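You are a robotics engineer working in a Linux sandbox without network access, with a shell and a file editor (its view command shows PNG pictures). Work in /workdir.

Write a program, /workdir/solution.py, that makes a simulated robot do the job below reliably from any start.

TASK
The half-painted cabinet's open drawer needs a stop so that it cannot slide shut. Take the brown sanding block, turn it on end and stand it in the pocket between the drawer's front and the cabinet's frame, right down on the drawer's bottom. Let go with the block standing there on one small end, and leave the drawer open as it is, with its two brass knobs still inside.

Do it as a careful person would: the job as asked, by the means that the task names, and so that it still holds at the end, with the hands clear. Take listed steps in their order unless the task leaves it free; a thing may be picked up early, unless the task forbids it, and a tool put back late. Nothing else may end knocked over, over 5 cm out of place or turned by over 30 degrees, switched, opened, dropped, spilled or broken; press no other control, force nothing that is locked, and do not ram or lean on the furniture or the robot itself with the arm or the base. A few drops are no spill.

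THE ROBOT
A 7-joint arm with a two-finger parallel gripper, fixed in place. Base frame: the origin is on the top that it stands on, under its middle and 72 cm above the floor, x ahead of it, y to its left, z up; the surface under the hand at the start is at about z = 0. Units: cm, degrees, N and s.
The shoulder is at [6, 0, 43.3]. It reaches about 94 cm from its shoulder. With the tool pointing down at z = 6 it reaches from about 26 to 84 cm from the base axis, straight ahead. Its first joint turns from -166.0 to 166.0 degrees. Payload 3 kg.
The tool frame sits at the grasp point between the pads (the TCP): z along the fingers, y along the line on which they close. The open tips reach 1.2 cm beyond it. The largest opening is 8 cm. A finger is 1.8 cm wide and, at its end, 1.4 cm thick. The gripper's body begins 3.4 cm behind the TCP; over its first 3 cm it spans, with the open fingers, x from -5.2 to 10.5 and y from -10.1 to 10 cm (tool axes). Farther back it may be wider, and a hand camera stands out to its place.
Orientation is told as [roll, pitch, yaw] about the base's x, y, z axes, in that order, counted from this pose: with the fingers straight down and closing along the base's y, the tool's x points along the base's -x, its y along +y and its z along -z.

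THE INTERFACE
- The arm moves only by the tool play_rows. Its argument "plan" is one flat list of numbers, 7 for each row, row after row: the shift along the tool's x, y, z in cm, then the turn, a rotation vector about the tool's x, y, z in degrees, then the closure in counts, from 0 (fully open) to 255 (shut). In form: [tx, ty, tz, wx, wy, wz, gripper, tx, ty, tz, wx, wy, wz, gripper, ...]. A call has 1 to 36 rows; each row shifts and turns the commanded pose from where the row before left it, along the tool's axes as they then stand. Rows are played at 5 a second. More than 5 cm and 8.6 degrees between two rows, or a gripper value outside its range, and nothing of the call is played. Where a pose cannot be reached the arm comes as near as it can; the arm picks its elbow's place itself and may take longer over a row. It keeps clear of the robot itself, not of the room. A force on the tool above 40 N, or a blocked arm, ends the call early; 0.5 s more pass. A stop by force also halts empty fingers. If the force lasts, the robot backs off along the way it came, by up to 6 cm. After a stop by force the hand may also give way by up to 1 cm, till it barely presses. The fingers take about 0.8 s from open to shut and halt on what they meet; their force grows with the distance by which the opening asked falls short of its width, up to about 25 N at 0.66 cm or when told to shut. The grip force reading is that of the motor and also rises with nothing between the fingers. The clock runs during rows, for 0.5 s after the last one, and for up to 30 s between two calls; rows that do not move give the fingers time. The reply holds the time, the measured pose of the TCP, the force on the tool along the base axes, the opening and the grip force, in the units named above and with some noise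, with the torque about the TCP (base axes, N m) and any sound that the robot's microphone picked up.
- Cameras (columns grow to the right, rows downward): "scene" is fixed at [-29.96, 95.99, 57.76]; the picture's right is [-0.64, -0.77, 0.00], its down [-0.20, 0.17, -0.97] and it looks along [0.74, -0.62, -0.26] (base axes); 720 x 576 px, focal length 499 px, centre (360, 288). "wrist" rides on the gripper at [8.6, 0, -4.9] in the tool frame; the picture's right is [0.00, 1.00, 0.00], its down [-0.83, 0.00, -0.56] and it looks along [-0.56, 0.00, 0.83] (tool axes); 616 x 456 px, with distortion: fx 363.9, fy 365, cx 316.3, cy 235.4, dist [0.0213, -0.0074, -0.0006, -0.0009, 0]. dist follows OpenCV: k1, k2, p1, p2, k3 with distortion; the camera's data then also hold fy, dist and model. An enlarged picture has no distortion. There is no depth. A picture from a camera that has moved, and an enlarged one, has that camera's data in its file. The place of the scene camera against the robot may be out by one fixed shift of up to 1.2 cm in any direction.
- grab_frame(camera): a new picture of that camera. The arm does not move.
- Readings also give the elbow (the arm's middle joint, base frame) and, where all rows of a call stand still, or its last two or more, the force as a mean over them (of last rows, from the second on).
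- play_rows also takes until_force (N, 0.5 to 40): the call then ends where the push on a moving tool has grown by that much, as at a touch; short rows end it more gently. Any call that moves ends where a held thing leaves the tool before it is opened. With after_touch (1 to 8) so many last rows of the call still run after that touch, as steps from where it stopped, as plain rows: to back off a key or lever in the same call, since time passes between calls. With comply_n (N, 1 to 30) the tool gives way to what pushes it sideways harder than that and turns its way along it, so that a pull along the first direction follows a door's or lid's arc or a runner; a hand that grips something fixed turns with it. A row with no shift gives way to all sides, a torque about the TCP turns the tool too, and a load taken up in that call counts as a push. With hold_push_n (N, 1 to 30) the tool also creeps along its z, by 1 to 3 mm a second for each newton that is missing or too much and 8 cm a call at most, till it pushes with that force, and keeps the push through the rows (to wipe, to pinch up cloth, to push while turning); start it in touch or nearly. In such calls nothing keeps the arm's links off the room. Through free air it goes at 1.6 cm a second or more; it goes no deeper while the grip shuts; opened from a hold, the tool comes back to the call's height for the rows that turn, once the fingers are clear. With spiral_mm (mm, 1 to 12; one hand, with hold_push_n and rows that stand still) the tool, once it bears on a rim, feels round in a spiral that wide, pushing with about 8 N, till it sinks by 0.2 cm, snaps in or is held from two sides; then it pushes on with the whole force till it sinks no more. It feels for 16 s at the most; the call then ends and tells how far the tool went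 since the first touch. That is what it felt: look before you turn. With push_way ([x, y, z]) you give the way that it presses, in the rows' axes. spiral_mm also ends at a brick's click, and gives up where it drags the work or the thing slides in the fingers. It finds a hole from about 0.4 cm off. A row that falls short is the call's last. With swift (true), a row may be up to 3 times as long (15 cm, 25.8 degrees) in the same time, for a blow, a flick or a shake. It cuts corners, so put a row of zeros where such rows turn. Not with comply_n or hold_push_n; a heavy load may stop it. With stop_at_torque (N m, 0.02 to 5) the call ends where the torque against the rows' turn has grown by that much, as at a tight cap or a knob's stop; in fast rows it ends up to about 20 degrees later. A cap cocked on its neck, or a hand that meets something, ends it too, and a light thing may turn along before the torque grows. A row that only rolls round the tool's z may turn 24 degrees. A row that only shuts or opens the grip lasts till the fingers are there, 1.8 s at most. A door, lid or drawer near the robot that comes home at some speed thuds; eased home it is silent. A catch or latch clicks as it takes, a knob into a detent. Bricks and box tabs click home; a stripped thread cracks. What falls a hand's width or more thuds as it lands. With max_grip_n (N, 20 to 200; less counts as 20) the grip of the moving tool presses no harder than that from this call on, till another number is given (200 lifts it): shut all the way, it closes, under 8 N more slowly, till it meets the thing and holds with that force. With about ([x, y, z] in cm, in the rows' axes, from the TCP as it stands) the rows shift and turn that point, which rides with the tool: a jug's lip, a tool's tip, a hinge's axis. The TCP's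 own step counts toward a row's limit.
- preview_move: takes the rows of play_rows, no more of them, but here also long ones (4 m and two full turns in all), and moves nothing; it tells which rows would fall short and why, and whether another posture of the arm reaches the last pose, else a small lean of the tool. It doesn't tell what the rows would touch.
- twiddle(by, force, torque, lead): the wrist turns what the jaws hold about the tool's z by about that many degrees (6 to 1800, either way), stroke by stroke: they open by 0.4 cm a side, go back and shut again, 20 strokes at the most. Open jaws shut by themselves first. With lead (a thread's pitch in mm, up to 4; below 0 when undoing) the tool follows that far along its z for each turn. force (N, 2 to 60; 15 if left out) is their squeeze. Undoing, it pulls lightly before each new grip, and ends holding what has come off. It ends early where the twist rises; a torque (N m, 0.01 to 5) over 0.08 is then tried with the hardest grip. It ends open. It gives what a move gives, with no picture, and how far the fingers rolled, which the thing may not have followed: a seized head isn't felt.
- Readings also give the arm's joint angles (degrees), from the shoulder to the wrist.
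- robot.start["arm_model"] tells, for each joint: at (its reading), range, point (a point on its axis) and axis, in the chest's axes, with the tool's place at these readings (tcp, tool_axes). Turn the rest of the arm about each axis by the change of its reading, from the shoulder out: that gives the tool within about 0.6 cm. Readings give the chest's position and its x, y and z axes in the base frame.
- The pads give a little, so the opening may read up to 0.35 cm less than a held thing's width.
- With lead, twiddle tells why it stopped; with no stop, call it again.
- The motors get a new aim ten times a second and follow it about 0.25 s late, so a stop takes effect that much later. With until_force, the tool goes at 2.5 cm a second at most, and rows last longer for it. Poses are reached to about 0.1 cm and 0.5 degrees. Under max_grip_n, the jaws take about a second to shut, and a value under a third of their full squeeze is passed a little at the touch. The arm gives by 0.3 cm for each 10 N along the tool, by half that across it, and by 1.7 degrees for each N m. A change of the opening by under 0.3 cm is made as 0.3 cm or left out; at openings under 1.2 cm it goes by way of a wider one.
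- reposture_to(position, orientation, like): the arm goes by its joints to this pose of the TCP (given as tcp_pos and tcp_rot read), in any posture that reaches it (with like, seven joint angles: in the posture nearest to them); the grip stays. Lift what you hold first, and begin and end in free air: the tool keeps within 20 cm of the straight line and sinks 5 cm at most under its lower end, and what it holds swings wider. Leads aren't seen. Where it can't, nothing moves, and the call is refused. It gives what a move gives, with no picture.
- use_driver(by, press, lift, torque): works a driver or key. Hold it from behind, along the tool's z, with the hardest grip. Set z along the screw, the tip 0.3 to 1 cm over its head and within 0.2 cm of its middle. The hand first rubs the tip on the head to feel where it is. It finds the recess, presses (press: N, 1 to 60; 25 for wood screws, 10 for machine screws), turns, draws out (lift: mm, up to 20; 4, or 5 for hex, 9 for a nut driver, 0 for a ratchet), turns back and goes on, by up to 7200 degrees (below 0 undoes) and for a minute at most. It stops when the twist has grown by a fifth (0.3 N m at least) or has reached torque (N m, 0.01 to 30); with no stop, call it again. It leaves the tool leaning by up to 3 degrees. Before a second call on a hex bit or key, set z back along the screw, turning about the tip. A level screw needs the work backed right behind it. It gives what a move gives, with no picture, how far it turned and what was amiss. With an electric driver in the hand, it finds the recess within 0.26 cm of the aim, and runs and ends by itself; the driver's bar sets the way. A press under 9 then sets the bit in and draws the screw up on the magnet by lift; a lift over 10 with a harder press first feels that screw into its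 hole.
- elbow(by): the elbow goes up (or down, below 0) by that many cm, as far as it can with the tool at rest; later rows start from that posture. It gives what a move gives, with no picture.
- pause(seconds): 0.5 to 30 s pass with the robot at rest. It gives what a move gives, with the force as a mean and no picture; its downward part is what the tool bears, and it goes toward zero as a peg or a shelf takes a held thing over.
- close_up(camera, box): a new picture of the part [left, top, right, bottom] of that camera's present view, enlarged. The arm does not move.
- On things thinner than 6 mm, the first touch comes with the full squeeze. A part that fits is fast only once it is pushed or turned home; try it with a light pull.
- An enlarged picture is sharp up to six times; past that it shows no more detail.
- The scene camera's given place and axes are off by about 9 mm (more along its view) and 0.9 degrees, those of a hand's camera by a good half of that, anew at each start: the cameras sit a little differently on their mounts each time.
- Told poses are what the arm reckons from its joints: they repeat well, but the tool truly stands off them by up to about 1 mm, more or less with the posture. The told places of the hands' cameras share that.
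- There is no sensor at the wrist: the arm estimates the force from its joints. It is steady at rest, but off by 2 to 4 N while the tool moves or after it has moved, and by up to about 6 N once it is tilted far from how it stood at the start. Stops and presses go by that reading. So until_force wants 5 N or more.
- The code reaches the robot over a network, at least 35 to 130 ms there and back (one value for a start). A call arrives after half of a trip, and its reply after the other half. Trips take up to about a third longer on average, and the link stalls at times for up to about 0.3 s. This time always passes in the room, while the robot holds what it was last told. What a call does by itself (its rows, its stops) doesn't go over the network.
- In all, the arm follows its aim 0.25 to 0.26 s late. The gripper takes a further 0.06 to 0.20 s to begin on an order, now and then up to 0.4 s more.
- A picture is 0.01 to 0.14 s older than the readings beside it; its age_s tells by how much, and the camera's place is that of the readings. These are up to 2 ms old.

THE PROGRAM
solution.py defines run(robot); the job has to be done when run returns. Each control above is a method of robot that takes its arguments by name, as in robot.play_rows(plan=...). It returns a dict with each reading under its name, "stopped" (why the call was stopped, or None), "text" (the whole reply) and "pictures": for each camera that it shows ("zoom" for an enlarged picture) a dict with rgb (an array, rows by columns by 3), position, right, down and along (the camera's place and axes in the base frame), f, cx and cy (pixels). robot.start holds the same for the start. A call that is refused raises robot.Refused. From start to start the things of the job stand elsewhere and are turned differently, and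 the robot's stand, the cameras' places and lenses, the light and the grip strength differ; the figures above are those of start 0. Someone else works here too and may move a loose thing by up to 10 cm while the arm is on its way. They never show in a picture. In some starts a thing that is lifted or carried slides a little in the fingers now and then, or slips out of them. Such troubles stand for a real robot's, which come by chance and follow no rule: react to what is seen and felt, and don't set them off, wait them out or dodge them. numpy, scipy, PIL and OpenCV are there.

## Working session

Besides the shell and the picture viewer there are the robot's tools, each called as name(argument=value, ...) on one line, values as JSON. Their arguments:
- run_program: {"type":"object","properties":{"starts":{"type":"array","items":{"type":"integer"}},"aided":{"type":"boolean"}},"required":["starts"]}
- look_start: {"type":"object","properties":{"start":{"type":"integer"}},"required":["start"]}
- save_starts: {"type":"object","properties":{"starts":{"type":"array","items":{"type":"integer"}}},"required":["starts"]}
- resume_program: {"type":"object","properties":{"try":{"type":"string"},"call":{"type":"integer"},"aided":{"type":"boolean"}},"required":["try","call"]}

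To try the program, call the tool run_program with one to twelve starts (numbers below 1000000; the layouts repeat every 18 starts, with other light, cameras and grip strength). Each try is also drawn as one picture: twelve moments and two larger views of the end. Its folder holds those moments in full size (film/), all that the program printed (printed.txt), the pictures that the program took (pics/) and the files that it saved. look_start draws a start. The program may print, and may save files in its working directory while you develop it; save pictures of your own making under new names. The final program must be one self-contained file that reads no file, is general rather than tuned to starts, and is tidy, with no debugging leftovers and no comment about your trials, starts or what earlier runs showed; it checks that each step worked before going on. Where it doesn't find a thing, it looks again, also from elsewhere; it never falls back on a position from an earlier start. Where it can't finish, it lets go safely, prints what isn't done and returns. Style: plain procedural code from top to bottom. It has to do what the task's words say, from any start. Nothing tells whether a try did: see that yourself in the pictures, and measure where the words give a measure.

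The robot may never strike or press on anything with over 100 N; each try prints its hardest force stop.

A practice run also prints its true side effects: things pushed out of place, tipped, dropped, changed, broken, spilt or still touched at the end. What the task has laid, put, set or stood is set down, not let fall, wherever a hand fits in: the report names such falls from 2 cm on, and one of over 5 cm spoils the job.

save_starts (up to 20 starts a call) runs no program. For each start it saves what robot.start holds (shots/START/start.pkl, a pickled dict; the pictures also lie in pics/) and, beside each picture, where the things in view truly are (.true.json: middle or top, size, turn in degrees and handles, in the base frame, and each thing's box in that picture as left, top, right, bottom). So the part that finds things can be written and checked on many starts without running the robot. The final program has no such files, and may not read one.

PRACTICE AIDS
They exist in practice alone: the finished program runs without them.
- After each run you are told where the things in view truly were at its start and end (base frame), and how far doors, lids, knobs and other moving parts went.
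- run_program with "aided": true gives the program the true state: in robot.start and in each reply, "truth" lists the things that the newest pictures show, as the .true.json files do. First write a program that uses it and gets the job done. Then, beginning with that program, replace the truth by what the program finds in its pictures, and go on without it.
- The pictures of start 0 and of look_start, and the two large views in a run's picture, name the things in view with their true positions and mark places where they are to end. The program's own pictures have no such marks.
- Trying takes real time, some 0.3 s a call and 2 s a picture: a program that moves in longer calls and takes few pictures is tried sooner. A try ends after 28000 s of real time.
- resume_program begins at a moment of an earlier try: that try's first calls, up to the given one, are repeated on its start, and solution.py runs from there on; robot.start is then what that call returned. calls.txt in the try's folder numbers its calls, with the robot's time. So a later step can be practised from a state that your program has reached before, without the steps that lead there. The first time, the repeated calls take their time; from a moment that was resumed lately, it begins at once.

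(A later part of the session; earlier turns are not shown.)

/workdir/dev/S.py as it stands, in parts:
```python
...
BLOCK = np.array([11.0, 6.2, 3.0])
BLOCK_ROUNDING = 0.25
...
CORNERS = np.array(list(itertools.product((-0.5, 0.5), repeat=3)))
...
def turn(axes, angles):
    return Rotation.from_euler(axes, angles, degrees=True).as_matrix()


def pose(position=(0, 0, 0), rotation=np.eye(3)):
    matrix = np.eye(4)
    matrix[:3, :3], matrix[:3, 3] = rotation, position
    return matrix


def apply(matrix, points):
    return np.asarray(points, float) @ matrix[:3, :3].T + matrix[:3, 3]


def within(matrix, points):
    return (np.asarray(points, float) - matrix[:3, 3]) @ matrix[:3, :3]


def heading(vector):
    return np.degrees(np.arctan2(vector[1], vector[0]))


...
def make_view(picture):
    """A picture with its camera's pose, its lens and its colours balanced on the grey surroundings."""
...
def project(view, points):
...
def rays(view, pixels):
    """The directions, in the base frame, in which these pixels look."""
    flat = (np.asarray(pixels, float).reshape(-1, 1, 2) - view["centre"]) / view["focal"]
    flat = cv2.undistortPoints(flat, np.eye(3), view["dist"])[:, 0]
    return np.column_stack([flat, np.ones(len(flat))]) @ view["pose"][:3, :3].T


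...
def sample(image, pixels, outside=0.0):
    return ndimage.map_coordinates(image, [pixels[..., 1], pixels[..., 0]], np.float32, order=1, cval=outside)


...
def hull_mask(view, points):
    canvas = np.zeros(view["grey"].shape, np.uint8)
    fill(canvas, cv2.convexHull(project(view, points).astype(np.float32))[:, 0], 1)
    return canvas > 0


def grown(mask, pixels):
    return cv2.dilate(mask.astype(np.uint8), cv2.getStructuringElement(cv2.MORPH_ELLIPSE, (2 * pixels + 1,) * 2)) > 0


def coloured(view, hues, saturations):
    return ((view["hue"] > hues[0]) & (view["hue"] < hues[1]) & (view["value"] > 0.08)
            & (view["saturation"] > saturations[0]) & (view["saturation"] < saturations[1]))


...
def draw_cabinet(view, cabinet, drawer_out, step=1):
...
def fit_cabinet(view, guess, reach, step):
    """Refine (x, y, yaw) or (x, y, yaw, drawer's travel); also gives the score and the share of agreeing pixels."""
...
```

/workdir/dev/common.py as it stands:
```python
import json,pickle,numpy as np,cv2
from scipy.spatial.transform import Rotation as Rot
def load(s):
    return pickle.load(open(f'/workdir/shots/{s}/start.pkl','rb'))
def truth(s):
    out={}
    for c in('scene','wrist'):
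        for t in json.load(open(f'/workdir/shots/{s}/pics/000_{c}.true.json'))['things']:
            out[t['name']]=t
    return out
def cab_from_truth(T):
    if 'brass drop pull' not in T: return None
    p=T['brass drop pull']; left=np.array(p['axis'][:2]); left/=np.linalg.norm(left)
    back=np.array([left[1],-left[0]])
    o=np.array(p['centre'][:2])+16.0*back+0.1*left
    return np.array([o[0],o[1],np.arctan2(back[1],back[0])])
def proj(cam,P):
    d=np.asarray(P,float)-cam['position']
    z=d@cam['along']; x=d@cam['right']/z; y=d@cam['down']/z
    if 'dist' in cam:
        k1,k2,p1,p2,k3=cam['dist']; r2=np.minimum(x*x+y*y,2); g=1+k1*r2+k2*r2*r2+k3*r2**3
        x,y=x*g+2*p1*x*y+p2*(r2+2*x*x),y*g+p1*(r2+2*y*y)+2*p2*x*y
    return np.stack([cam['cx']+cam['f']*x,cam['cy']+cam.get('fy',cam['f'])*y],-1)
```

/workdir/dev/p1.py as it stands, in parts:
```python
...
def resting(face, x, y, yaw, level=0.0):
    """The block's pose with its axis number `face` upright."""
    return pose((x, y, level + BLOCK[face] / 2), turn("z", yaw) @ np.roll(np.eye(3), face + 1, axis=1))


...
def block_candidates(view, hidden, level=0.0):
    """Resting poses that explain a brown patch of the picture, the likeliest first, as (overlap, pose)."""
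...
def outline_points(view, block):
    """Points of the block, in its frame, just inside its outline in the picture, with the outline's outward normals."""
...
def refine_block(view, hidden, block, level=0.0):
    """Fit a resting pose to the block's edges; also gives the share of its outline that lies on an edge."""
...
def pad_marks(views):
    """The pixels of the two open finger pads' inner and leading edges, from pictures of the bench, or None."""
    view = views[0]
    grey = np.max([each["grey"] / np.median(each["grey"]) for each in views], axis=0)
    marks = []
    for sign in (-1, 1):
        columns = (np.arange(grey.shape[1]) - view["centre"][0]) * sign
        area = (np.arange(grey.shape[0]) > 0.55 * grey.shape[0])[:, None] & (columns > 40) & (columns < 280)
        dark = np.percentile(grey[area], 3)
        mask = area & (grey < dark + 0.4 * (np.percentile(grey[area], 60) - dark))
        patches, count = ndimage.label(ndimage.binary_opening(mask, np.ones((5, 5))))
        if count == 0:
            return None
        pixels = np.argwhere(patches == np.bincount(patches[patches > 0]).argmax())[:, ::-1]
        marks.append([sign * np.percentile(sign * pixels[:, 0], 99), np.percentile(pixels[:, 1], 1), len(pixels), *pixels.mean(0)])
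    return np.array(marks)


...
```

run_program(starts=[0,1,6,9], aided=true)

```text
start 0: the program ran to its end; ended at 29 s after 24 calls; force stops 0; side effects: none; picture: runs/005_start0/film.png
truly, at the start (base frame, cm): sanding block middle [37.3, 63.5, 1.5], turned -136.0 degrees; drawer top [46.5, 35.2, 42.4], turned -90.0 degrees; wet paint brush middle [54.6, 22.7, 53.7], turned 91.0 degrees; spare brass knob middle [45.0, 25.0, 43.7], turned -90.0 degrees; cabinet drawer middle [45.7, 35.2, 45.1], slid to 13.0 (shut 0.0, open 13.0); brass drop pull middle [36.0, 35.1, 44.4], turned to 0.0 degrees (shut 0.0, open 150.0); spare brass knob middle [45.0, 46.0, 43.7], turned -90.0 degrees
truly, at the end (base frame, cm): sanding block middle [37.3, 63.5, 1.5], turned -136.0 degrees; teal paint jar lid middle [22.5, 57.5, 0.7], turned -90.0 degrees; brush water tub middle [25.0, 85.0, 5.0], turned -90.0 degrees; teal paint jar middle [34.0, 47.0, 4.4], turned -110.0 degrees; narrow paint brush middle [39.2, 88.2, 0.5], turned -94.0 degrees; wide paint brush middle [46.1, 88.2, 0.8], turned -82.0 degrees; mirror door middle [52.9, 35.2, 25.1], turned to 0.0 degrees (shut 0.0, open 120.0); cabinet drawer middle [45.7, 35.2, 45.1], slid to 13.0 (shut 0.0, open 13.0); black rag middle [22.0, 29.3, 1.4], its own corners [[24.5, 29.9, 0.1], [25.1, 35.4, 0.1], [14.3, 32.6, 0.2], [22.4, 19.5, 0.1]], 42% lying open
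truly, parts that move: cabinet drawer slides from 0 (shut) to 130 (open) mm: 130 at the start, 130 to 130 on the way, 130 at the end; brass drop pull turns from 0 (shut) to 150 (open) degrees: 0 at the start, 0 to 0 on the way, 0 at the end; mirror door turns from 0 (shut) to 120 (open) degrees: 0 at the start, 0 to 0 on the way, 0 at the end
go 83 2.7 12 6.0 7.0 2 0.0 0.0
  travel 3.6 [47.6 31.5 76.3] [ 27.   3.   2.  67.  20. 109.  96.] dev 5.6 None
go 13 3.4 5 6.0 7.0 3 0.1 0.0
  travel 6.1 [40.  47.3 67.9] [42.  5.  7. 78. 15. 93. 83.] dev 10.6 None
  travel 7.9 [25.4 60.1 47.2] [70. 14.  1. 94.  4. 74. 70.] dev 2.3 None
  travel 10.3 [25.5 67.1 47.2] [71. 28.  2. 73.  3. 80. 73.] dev 2.6 None
  travel 12.7 [19.4 63.6 47.2] [74. 18.  3. 89.  3. 75. 77.] dev 3.1 None
go 9 2.2 6 4.909674638840786 5.283136832530247 3 0.0 0.0
  travel 16.1 [28.1 67.6 33.2] [ 73.  42.   2.  70. -13.  78.   9.] dev 2.2 None
  travel 18.0 [36.4 66.  27.8] [ 71.  54.  -4.  57. -10.  84. -39.] dev 1.7 None
go 20 0.8 9 6.0 7.0 2 0.0 0.0
  travel 20.9 [34.8 64.4 27.8] [ 76.  38.  -7.  88. -18.  56. -79.] dev 2.0 None
go 28 0.8 11 6.0 7.0 3 0.0 0.0
  travel 24.5 [29.9 67.6 28.2] [ 75.  37.  -2.  88. -14.  52.  -7.] dev 1.5 None
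  travel 27.7 [30.5 66.  20.8] [ 75.  43.  -5.  88. -10.  49.  99.] dev 0.6 None

start 1: the program ran to its end; ended at 39 s after 28 calls; force stops 0; side effects: none; picture: runs/005_start1/film.png
truly, at the start (base frame, cm): sanding block middle [52.8, -40.7, 1.5], turned 150.0 degrees; drawer top [25.2, -46.5, 42.4], turned 180.0 degrees; wet paint brush middle [12.7, -54.6, 53.7], turned 1.0 degrees; cabinet drawer middle [25.2, -45.7, 45.1], slid to 13.0 (shut 0.0, open 13.0); brass drop pull middle [25.1, -36.0, 44.4], turned to 0.0 degrees (shut 0.0, open 150.0); spare brass knob middle [15.0, -45.0, 43.7], turned 180.0 degrees; spare brass knob middle [36.0, -45.0, 43.7], turned 180.0 degrees; mirrored cabinet middle [25.2, -61.5, 34.1], turned 180.0 degrees; mirror door middle [25.2, -52.9, 25.1], turned to 0.0 degrees (shut 0.0, open 120.0)
truly, at the end (base frame, cm): sanding block middle [52.8, -40.7, 1.5], turned 150.0 degrees; teal paint jar lid middle [47.5, -22.5, 0.7], turned 180.0 degrees; wide paint brush middle [78.2, -46.1, 0.8], turned -172.0 degrees; teal paint jar middle [37.0, -34.0, 4.4], turned 160.0 degrees; mirror door middle [25.2, -52.9, 25.1], turned to 0.0 degrees (shut 0.0, open 120.0); cabinet drawer middle [25.2, -45.7, 45.1], slid to 13.0 (shut 0.0, open 13.0); mirrored cabinet middle [25.2, -61.5, 34.1], turned 180.0 degrees
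truly, parts that move: cabinet drawer slides from 0 (shut) to 130 (open) mm: 130 at the start, 130 to 130 on the way, 130 at the end; brass drop pull turns from 0 (shut) to 150 (open) degrees: 0 at the start, 0 to 0 on the way, 0 at the end; mirror door turns from 0 (shut) to 120 (open) degrees: 0 at the start, 0 to 0 on the way, 0 at the end; desk fan speed dial turns from 0 (shut) to 120 (open) degrees: 0 at the start, 0 to 0 on the way, 0 at the end
go 100 2.2 1 6.0 6.701889203357495 2 0.0 0.0
  travel 3.0 [ 23.7 -42.5  71.7] [-66.  -9.  -2.  85.   2. 108. -22.] dev 2.6 None
  travel 4.9 [ 26.9 -42.1  76.3] [-66.   3.   0.  62.   4. 123.  26.] dev 1.8 None
go 14 3.5 2 6.0 7.0 3 0.1 0.0
  travel 7.7 [ 44.7 -38.5  72.7] [-51.   0.   4.  76.   5.  98.  54.] dev 5.1 None
  travel 9.4 [ 57.3 -29.2  47.2] [-32.   5.   1. 106.   4.  68.  95.] dev 0.6 None
  travel 11.9 [ 62.8 -33.5  47.2] [-32.  18.   1.  88.   4.  73.  95.] dev 0.9 None
  travel 14.0 [ 63.7 -26.6  47.2] [-28.  13.   3.  95.   4.  71. 101.] dev 1.3 None
go 1 8.3 5 2.9765868361153487 6.367801726584264 3 0.0 0.0
  travel 18.1 [ 64.3 -33.6  38.4] [-23.  28.  -9.  86.   8.  72.  12.] dev 0.4 None
  travel 20.9 [ 63.4 -39.4  29.7] [-20.  42. -20.  76.  12.  74. -77.] dev 0.1 None
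  travel 24.4 [ 61.3 -47.3  25.6] [ -18.   58.  -38.   63.   30.   80. -196.] dev 3.7 None
go 4 8.8 0 2.657005155523688 7.0 3 0.0 0.0
  travel 27.7 [ 66.7 -39.8  29.7] [  -4.   44.  -35.   83.   11.   57. -141.] dev 0.3 None
  travel 29.8 [ 54.4 -38.5  27.8] [ -3.  28. -34. 111.  -6.  47. -82.] dev 1.2 None
go 16 1.5 14 5.612991373379369 7.0 3 0.0 0.0
  travel 33.2 [ 60.8 -31.5  26.7] [ -3.  28. -26. 109.  -5.  45. -26.] dev 0.3 None
  travel 35.5 [ 60.  -34.3  23.8] [ -6.  34. -26. 105.   2.  47.  42.] dev 0.4 None
  travel 37.9 [ 58.9 -36.9  20.8] [ -9.  39. -26. 101.   9.  48. 110.] dev 0.6 None

start 6: the program ran to its end; ended at 35 s after 27 calls; force stops 0; side effects: none; picture: runs/005_start6/film.png
truly, at the start (base frame, cm): sanding block middle [66.6, 9.8, 1.5], turned -175.0 degrees; brass drop pull middle [43.2, -7.7, 44.4], turned to 0.0 degrees (shut 0.0, open 150.0); cabinet drawer middle [50.1, -14.4, 45.1], slid to 13.0 (shut 0.0, open 13.0); wet paint brush middle [47.6, -29.6, 53.7], turned 46.0 degrees
truly, at the end (base frame, cm): sanding block middle [66.6, 9.8, 1.5], turned -175.0 degrees; teal paint jar middle [50.2, 2.1, 4.4], turned -155.0 degrees; teal paint jar lid middle [49.5, 17.7, 0.7], turned -135.0 degrees; brush water tub middle [70.7, 35.4, 5.0], turned -135.0 degrees; wide paint brush middle [87.8, 22.7, 0.8], turned -127.0 degrees; narrow paint brush middle [83.0, 27.6, 0.5], turned -139.0 degrees; mirror door middle [55.2, -19.6, 25.1], turned to 0.0 degrees (shut 0.0, open 120.0); brass drop pull middle [43.2, -7.7, 44.4], turned to 0.0 degrees (shut 0.0, open 150.0); cabinet drawer middle [50.1, -14.4, 45.1], slid to 13.0 (shut 0.0, open 13.0); mirrored cabinet middle [61.3, -25.7, 34.1],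 turned -135.0 degrees
truly, parts that move: brass drop pull turns from 0 (shut) to 150 (open) degrees: 0 at the start, 0 to 0 on the way, 0 at the end; cabinet drawer slides from 0 (shut) to 130 (open) mm: 130 at the start, 130 to 130 on the way, 130 at the end; mirror door turns from 0 (shut) to 120 (open) degrees: 0 at the start, 0 to 0 on the way, 0 at the end
go 97 2.5 1 6.0 7.0 3 0.0 0.1
  travel 3.0 [26.1 -4.2 61.1] [  3. -37. -18. 125.   9. 130.  15.] dev 0.9 None
  travel 4.6 [38.3 -9.  70. ] [ -9. -18.  -9.  96.   7. 126.  21.] dev 0.1 None
  travel 6.3 [ 49.2 -14.5  76.3] [-21.  -0.   0.  66.   4. 122.  26.] dev 10.2 None
go 24 1.8 15 4.908549078619811 6.381737129360194 3 0.0 0.0
  travel 9.5 [63.  -2.2 69.5] [  7.  13.  -6.  61. -10. 110. -20.] dev 0.3 None
  travel 11.8 [71.5 12.7 48.5] [ 20.  33.  -5.  63. -17.  99. -53.] dev 0.4 None
  travel 15.2 [65.  15.3 48.5] [ 23.  20.  -3.  83. -17.  94. -47.] dev 0.8 None
  travel 17.3 [66.1  8.4 48.5] [ 19.  18.  -6.  86. -18.  90. -53.] dev 1.0 None
go 22 1.1 11 6.0 7.0 4 0.0 0.1
  travel 19.6 [66.5 13.6 48.9] [ 21.  17.  -4.  86. -15.  86. -50.] dev 1.5 None
  travel 21.6 [67.2 19.  45.9] [ 24.  13.  -3. 100. -16.  64.  -2.] dev 1.4 None
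  travel 24.1 [58.5 17.  25.7] [ 25.  14.  -5. 130. -16.  31.  74.] dev 1.2 None
go 16 1.3 8 6.0 7.0 2 0.0 0.0
  travel 27.1 [66.9 20.6 25.7] [ 46.  33. -28. 102.   6.  52. 109.] dev 0.4 None
go 26 1.0 0 6.0 7.0 2 0.1 0.0
  travel 31.0 [67.3 16.8 23.2] [ 33.  35. -16. 100.  -4.  56.  32.] dev 1.0 None
  travel 33.6 [67.9 13.  21.9] [ 20.  36.  -5.  98. -14.  59. -44.] dev 1.2 None

start 9: the program ran to its end; ended at 33 s after 27 calls; force stops 0; side effects: none; picture: runs/005_start9/film.png
truly, at the start (base frame, cm): sanding block middle [40.8, -34.5, 1.5], turned -39.0 degrees; brass drop pull middle [36.0, -59.9, 44.4], turned to 0.0 degrees (shut 0.0, open 150.0)
truly, at the end (base frame, cm): sanding block middle [40.8, -34.5, 1.5], turned -39.0 degrees; teal paint jar middle [34.0, -48.0, 4.4], turned -110.0 degrees; teal paint jar lid middle [22.5, -37.5, 0.7], turned -90.0 degrees; mirror door middle [52.9, -59.8, 25.1], turned to 0.0 degrees (shut 0.0, open 120.0); brush water tub middle [25.0, -10.0, 5.0], turned -90.0 degrees; brass drop pull middle [36.0, -59.9, 44.4], turned to 0.0 degrees (shut 0.0, open 150.0); narrow paint brush middle [39.2, -6.8, 0.5], turned -94.0 degrees; wide paint brush middle [46.1, -6.8, 0.8], turned -82.0 degrees; cabinet drawer middle [45.6, -59.8, 45.1], slid to 13.0 (shut 0.0, open 13.0); black rag middle [22.0, -65.7, 1.4], its own corners [[24.5, -65.1, 0.1], [25.1, -59.6, 0.1], [14.3, -62.4, 0.2], [22.4, -75.5, 0.1]], 42% lying open; pink rag middle [30.5, -69.8, 1.4], its own corners [[30.2, -72.4, 0.1], [24.8, -73.5, 0.1], [26.6, -62.4, 0.2], [40.4, -69.3, 0.1]], 42% lying open; mirrored cabinet middle [61.5, -59.8, 34.1], turned -90.0 degrees
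truly, parts that move: brass drop pull turns from 0 (shut) to 150 (open) degrees: 0 at the start, 0 to 0 on the way, 0 at the end; cabinet drawer slides from 0 (shut) to 130 (open) mm: 130 at the start, 130 to 130 on the way, 130 at the end; mirror door turns from 0 (shut) to 120 (open) degrees: 0 at the start, 0 to 0 on the way, 0 at the end; water mister trigger turns from 0 (shut) to 20 (open) degrees: -0 at the start, -0 to -0 on the way, -0 at the end; desk fan vanes turns from 0 (shut) to 180 (open) degrees: 0 at the start, 0 to 0 on the way, 0 at the end
go 10 7.6 15 6.0 4.821611089448496 2 0.0 0.0
  travel 2.9 [ 25.8 -45.7  75. ] [-62.  -6.  -3.  79.  -2. 102. -35.] dev 0.2 None
  travel 4.7 [ 44.  -49.4  73.8] [-52.  16.  -0.  54.  -1.  99.   8.] dev 1.2 None
go 30 4.6 14 6.0 7.0 2 0.0 0.0
  travel 7.9 [ 38.  -44.3  64.3] [-72.  -5.  16.  94.   4.  85. -24.] dev 0.8 None
  travel 9.8 [ 28.5 -35.8  47.2] [-91. -26.  31. 135.  10.  71. -57.] dev 2.4 None
  travel 12.0 [ 29.7 -28.9  47.2] [-86. -36.  31. 142.  15.  74. -55.] dev 2.3 None
  travel 14.2 [ 23.2 -31.3  47.2] [-89. -38.  25. 145.  12.  73. -63.] dev 1.3 None
go 29 1.6 17 6.0 6.338660552476432 2 0.0 0.0
  travel 17.6 [ 30.5 -32.2  37.1] [-61. -22.  11. 152.  -5.  47.   1.] dev 1.6 None
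  travel 19.9 [ 39.  -23.8  25.7] [-34.  -6.  -2. 159. -22.  21.  64.] dev 2.0 None
go 10 4.5 0 3.6081826057713444 5.571296465587909 3 0.0 0.0
  travel 22.7 [ 31.8 -28.3  22.8] [-49.  -3.   1. 158.  11.  26.  88.] dev 8.9 None
  travel 24.1 [ 38.1 -34.1  27.8] [-50.  -2.   5. 151.  37.  18. 111.] dev 12.6 None
go 30 1.3 8 6.0 6.175037015712964 4 0.0 0.0
  travel 27.6 [ 29.7 -33.9  23. ] [-50.   1.  -6. 154.  37.  25.  47.] dev 7.9 None
  travel 29.2 [ 30.7 -34.   20.5] [-52.   6.  -2. 151.  27.  25.  13.] dev 1.9 None
  travel 32.3 [ 33.6 -35.7  20.8] [-60.   9.   8. 149.  26.  19. -86.] dev 2.2 None
```

```bash
cd /workdir/dev; cat p0.py p1.py p2.py > S.py; cat > t3.py <<'E'
from common import *
import S,time,sys,glob
from S import *
np.set_printoptions(precision=2,suppress=True,linewidth=200)
CAB=pickle.load(open('cab.pkl','rb'))
def edges(view,hidden,block,reach=0.4):
    brown = np.clip((view["rgb"][..., 0] - view["rgb"][..., 2]) / (view["grey"] + 10), 0, 0.6)
    points, normals = outline_points(view, block)
    placed=apply(block,points)
    o=project(view, placed) + normals * BLOCK_ROUNDING * view["focal"][0] / within(view["pose"], placed)[:, 2:]
    scale = view["focal"][0] / max(within(view["pose"], block[:3, 3])[2], 5)
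    offsets = np.arange(-reach * scale - 3, reach * scale + 3, 0.5)
    probes = o[:, None] + offsets[:, None] * normals[:, None]
    drop = -ndimage.gaussian_filter1d(sample(brown, probes), 2, axis=1, order=1)
    e = probes[np.arange(len(points)), drop.argmax(1)]
    u = (drop.max(1) > 0.025) & (sample(hidden.astype(np.float32), probes, 1.0).max(1) < 0.5)
    return points[u],normals[u],e[u]
for s in(0,1,6,9):
    P=pickle.load(open(f'../runs/005_start{s}/pics.pkl','rb'))
    V=[make_view(p[2]['pictures']['wrist']) for p in P]
    c=CAB[s];cab=pose((c[0],c[1],0),turn('z',c[2]));tr=truth(s)['sanding block']
    obs=[]
    for v in V:
        v['fingers'][300:,:205]=1;v['fingers'][300:,410:]=1
        h=grown(draw_cabinet(v,cab,13)>0,6)|v['fingers']
        cs=block_candidates(v,h)
        if cs and cs[0][0]>0.8:
            b,sh=refine_block(v,h,cs[0][1]);obs.append((v,*edges(v,h,b)));print(b[:2,3]-tr['centre'][:2],round(sh,2),end=' ')
    def res(x):
        M=pose(x[:3],Rot.from_rotvec(x[3:6],degrees=True).as_matrix());b=resting(2,*x[6:9]);r=[]
        for v,p,n,e in obs:
            w={**v,'pose':v['pose']@M};pl=apply(b,p)
            r.append(((project(w,pl)+n*(x[9]*w['focal'][0]/within(w['pose'],pl)[:,2:]+x[10])-e)*n).sum(1))
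        return np.concatenate(r)
    f=least_squares(res,np.r_[np.zeros(6),tr['centre'][:2],S.heading(b[:3,0]),.25,0],loss='cauchy')
    # handle 180 flips
    for k,(v,p,n,e) in enumerate(obs):
        b=resting(2,*tr['centre'][:2],tr['yaw'])
        if np.abs(project(v,apply(b,p))-e).mean()>np.abs(project(v,apply(b,p*[-1,-1,1]))-e).mean(): obs[k]=(v,p*[-1,-1,1],n,e)
    f=least_squares(res,np.r_[np.zeros(6),tr['centre'][:2],tr['yaw'],.25,0],loss='cauchy');x=f.x
    print('\n',s,x[:6],x[6:9]-[*tr['centre'][:2],tr['yaw']],x[9:],f.fun.std())
    m=pad_marks(V[1:4]);M=pose(x[:3],Rot.from_rotvec(x[3:6],degrees=True).as_matrix())
    w={**V[1],'pose':np.linalg.inv(P[1][1])@V[1]['pose']@M}
    for cols,y in((slice(0,2),4.9),(slice(3,5),4.45)):
        r=rays(w,m[:,cols]);o=w['pose'][:3,3];print('   ',(o+r*((np.array([[-y],[y]])-o[1])/r[:,1:2])).ravel(),m[:,2])
    v={**V[0],'pose':V[0]['pose']@M};r=fit_cabinet(v,np.r_[c+[2,2,1],13],3,2);r=fit_cabinet(v,r[0],1,2);print('   cab',r[0]-np.r_[c,13],r[2])
E
python3 t3.py
```

```text
[-0.96 -0.32] 0.94 [-1.04 -0.26] 1.0 [-1.04 -0.29] 0.98 [ 0.59 -0.65] 1.0 [ 0.85 -0.01] 1.0 [-0.76  0.14] 0.73 
 0 [ 0.2   0.73 -0.85 -0.42  0.24 -0.25] [ 0.    0.01 -0.46] [ 0.36 -0.54] 0.3501834197354367
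    [ 1.76 -4.9  -0.2   1.74  4.9  -0.18] [5237. 4952.]
    [ 0.25 -4.45 -0.29  0.24  4.45 -0.29] [5237. 4952.]
   cab [0.4  0.07 1.7  1.38] 0.9212207916070577
[-78.6   14.61] 0.42 [-0.35  0.  ] 1.0 [-0.3 -0.1] 1.0 [-0.24 -0.01] 1.0 [-0.12  0.44] 0.9 [ 0.44 -0.2 ] 1.0 [-0.52  0.16] 0.9 
 1 [ 0.58 -0.05 -1.04 -0.06 -0.38  0.41] [-0.01 -0.09 -0.32] [ 0.32 -0.38] 33.048601562584366
    [ 1.61 -4.9   0.09  2.08  4.9  -0.27] [4977. 4651.]
    [-0.05 -4.45 -0.04  0.57  4.45 -0.39] [4977. 4651.]
   cab [ 0.02 -0.22  0.05  0.01] 0.9363682440215638
[ 0.58 -0.29] 1.0 [ 0.65 -0.31] 1.0 [ 0.66 -0.15] 1.0 [-0.2  -0.54] 1.0 [-0.34 -0.24] 0.78 [ 0.4 -0.2] 0.58 
 6 [ 0.31 -0.37  0.61 -0.22  0.28  0.21] [ 0.06 -0.08  0.13] [ 0.29 -0.04] 0.4153188597231255
    [ 1.88 -4.9   0.03  1.72  4.9   0.1 ] [4789. 4518.]
    [ 0.51 -4.45  0.09  0.27  4.45  0.17] [4789. 4518.]
   cab [ 0.28 -0.2  -0.13 -0.15] 0.9299961044020257
[0.17 0.14] 1.0 [0.16 0.12] 1.0 [0.18 0.1 ] 1.0 [ 0.55 -0.19] 1.0 [-0.01 -0.44] 1.0 [0.2  0.37] 1.0 
 9 [-0.67 -0.18 -0.33 -0.22  0.48 -0.02] [ 0.14 -0.09 -0.18] [ 0.3  -0.27] 0.4519023269140872
    [ 1.99 -4.9  -0.08  1.56  4.9   0.22] [5627. 5033.]
    [ 0.32 -4.45 -0.09 -0.09  4.45  0.11] [5627. 5033.]
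   cab [ 0.26  0.06 -0.27  0.02] 0.9468355287663811
```

```bash
cd /workdir/dev; sed -i 's/sign \* pixels\[:, 0\], 99)/sign * pixels[:, 0], 1)/' p1.py; cat p0.py p1.py p2.py > S.py
sed -e 's/((slice(0,2),4.9),(slice(3,5),4.45))/((slice(0,2),3.8),)/' -e "s/;print(b\[:2,3\].*//" t3.py > t4.py; cat >> t4.py <<'E'
    v=V[0];im=np.clip(v['rgb'],0,255).astype(np.uint8).copy()
    im[coloured(v,(42,65),(0.35,1.1))]=(255,0,255)
    d=draw_cabinet({**v,'pose':v['pose']@M},cab,13);im[(d!=np.roll(d,1,0))|(d!=np.roll(d,1,1))]=(255,0,0)
    def sp(v):
        e=np.sqrt(np.maximum(cv2.cornerMinEigenVal(np.log(v['grey']+12).astype(np.float32),5),0)); return e
    e=sp(v);ims=globals().setdefault('ims',[]);ims.append(np.vstack([im,np.dstack([np.clip(e*8000,0,255).astype(np.uint8)]*3)]))
    print('speckle',[(round(float(np.median(sp(w)[hull_mask({**w,'pose':w['pose']@M},apply(resting(2,*x[6:9]),CORNERS*(BLOCK-1)))])),4),round(float(np.median(sp(w))),4)) for w in V[1:]])
cv2.imwrite('../pics/a.png',cv2.resize(np.hstack(ims),None,fx=.75,fy=.75,interpolation=cv2.INTER_AREA)[...,::-1])
E
python3 t4.py
```

```text
 0 [ 0.2   0.73 -0.85 -0.42  0.24 -0.25] [ 0.    0.01 -0.46] [ 0.36 -0.54] 0.3501834197354367
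    [ 0.78 -3.8   0.65  0.76  3.8   0.66] [5237. 4952.]
   cab [0.4  0.07 1.7  1.38] 0.9212207916070577
speckle [(0.0548, 0.0036), (0.0546, 0.0033), (0.0521, 0.0031), (0.0629, 0.0027), (0.0638, 0.003), (0.0631, 0.0037)]

 1 [ 0.58 -0.05 -1.04 -0.06 -0.38  0.41] [-0.01 -0.09 -0.32] [ 0.32 -0.38] 33.048601562584366
    [ 0.4  -3.8   1.    1.22  3.8   0.41] [4977. 4651.]
   cab [ 0.02 -0.22  0.05  0.01] 0.9363682440215638
speckle [(0.0561, 0.0053), (0.0563, 0.0051), (0.0543, 0.0048), (0.0662, 0.0053), (0.0664, 0.005), (0.0646, 0.0058)]

 6 [ 0.31 -0.37  0.61 -0.22  0.28  0.21] [ 0.06 -0.08  0.13] [ 0.29 -0.04] 0.4153188597231255
    [ 0.68 -3.8   0.77  0.51  3.8   0.87] [4789. 4518.]
   cab [ 0.28 -0.2  -0.13 -0.15] 0.9299961044020257
speckle [(0.0345, 0.0038), (0.035, 0.0039), (0.0338, 0.0039), (0.0419, 0.0048), (0.0409, 0.0055), (0.0431, 0.0041)]

 9 [-0.67 -0.18 -0.33 -0.22  0.48 -0.02] [ 0.14 -0.09 -0.18] [ 0.3  -0.27] 0.4519023269140872
    [-1.42 -3.8   2.38  0.39  3.8   1.07] [5627. 5033.]
   cab [ 0.26  0.06 -0.27  0.02] 0.9468355287663811
speckle [(0.0397, 0.0036), (0.0399, 0.0034), (0.0387, 0.0034), (0.0472, 0.0031), (0.0481, 0.0032), (0.048, 0.0034)]
```

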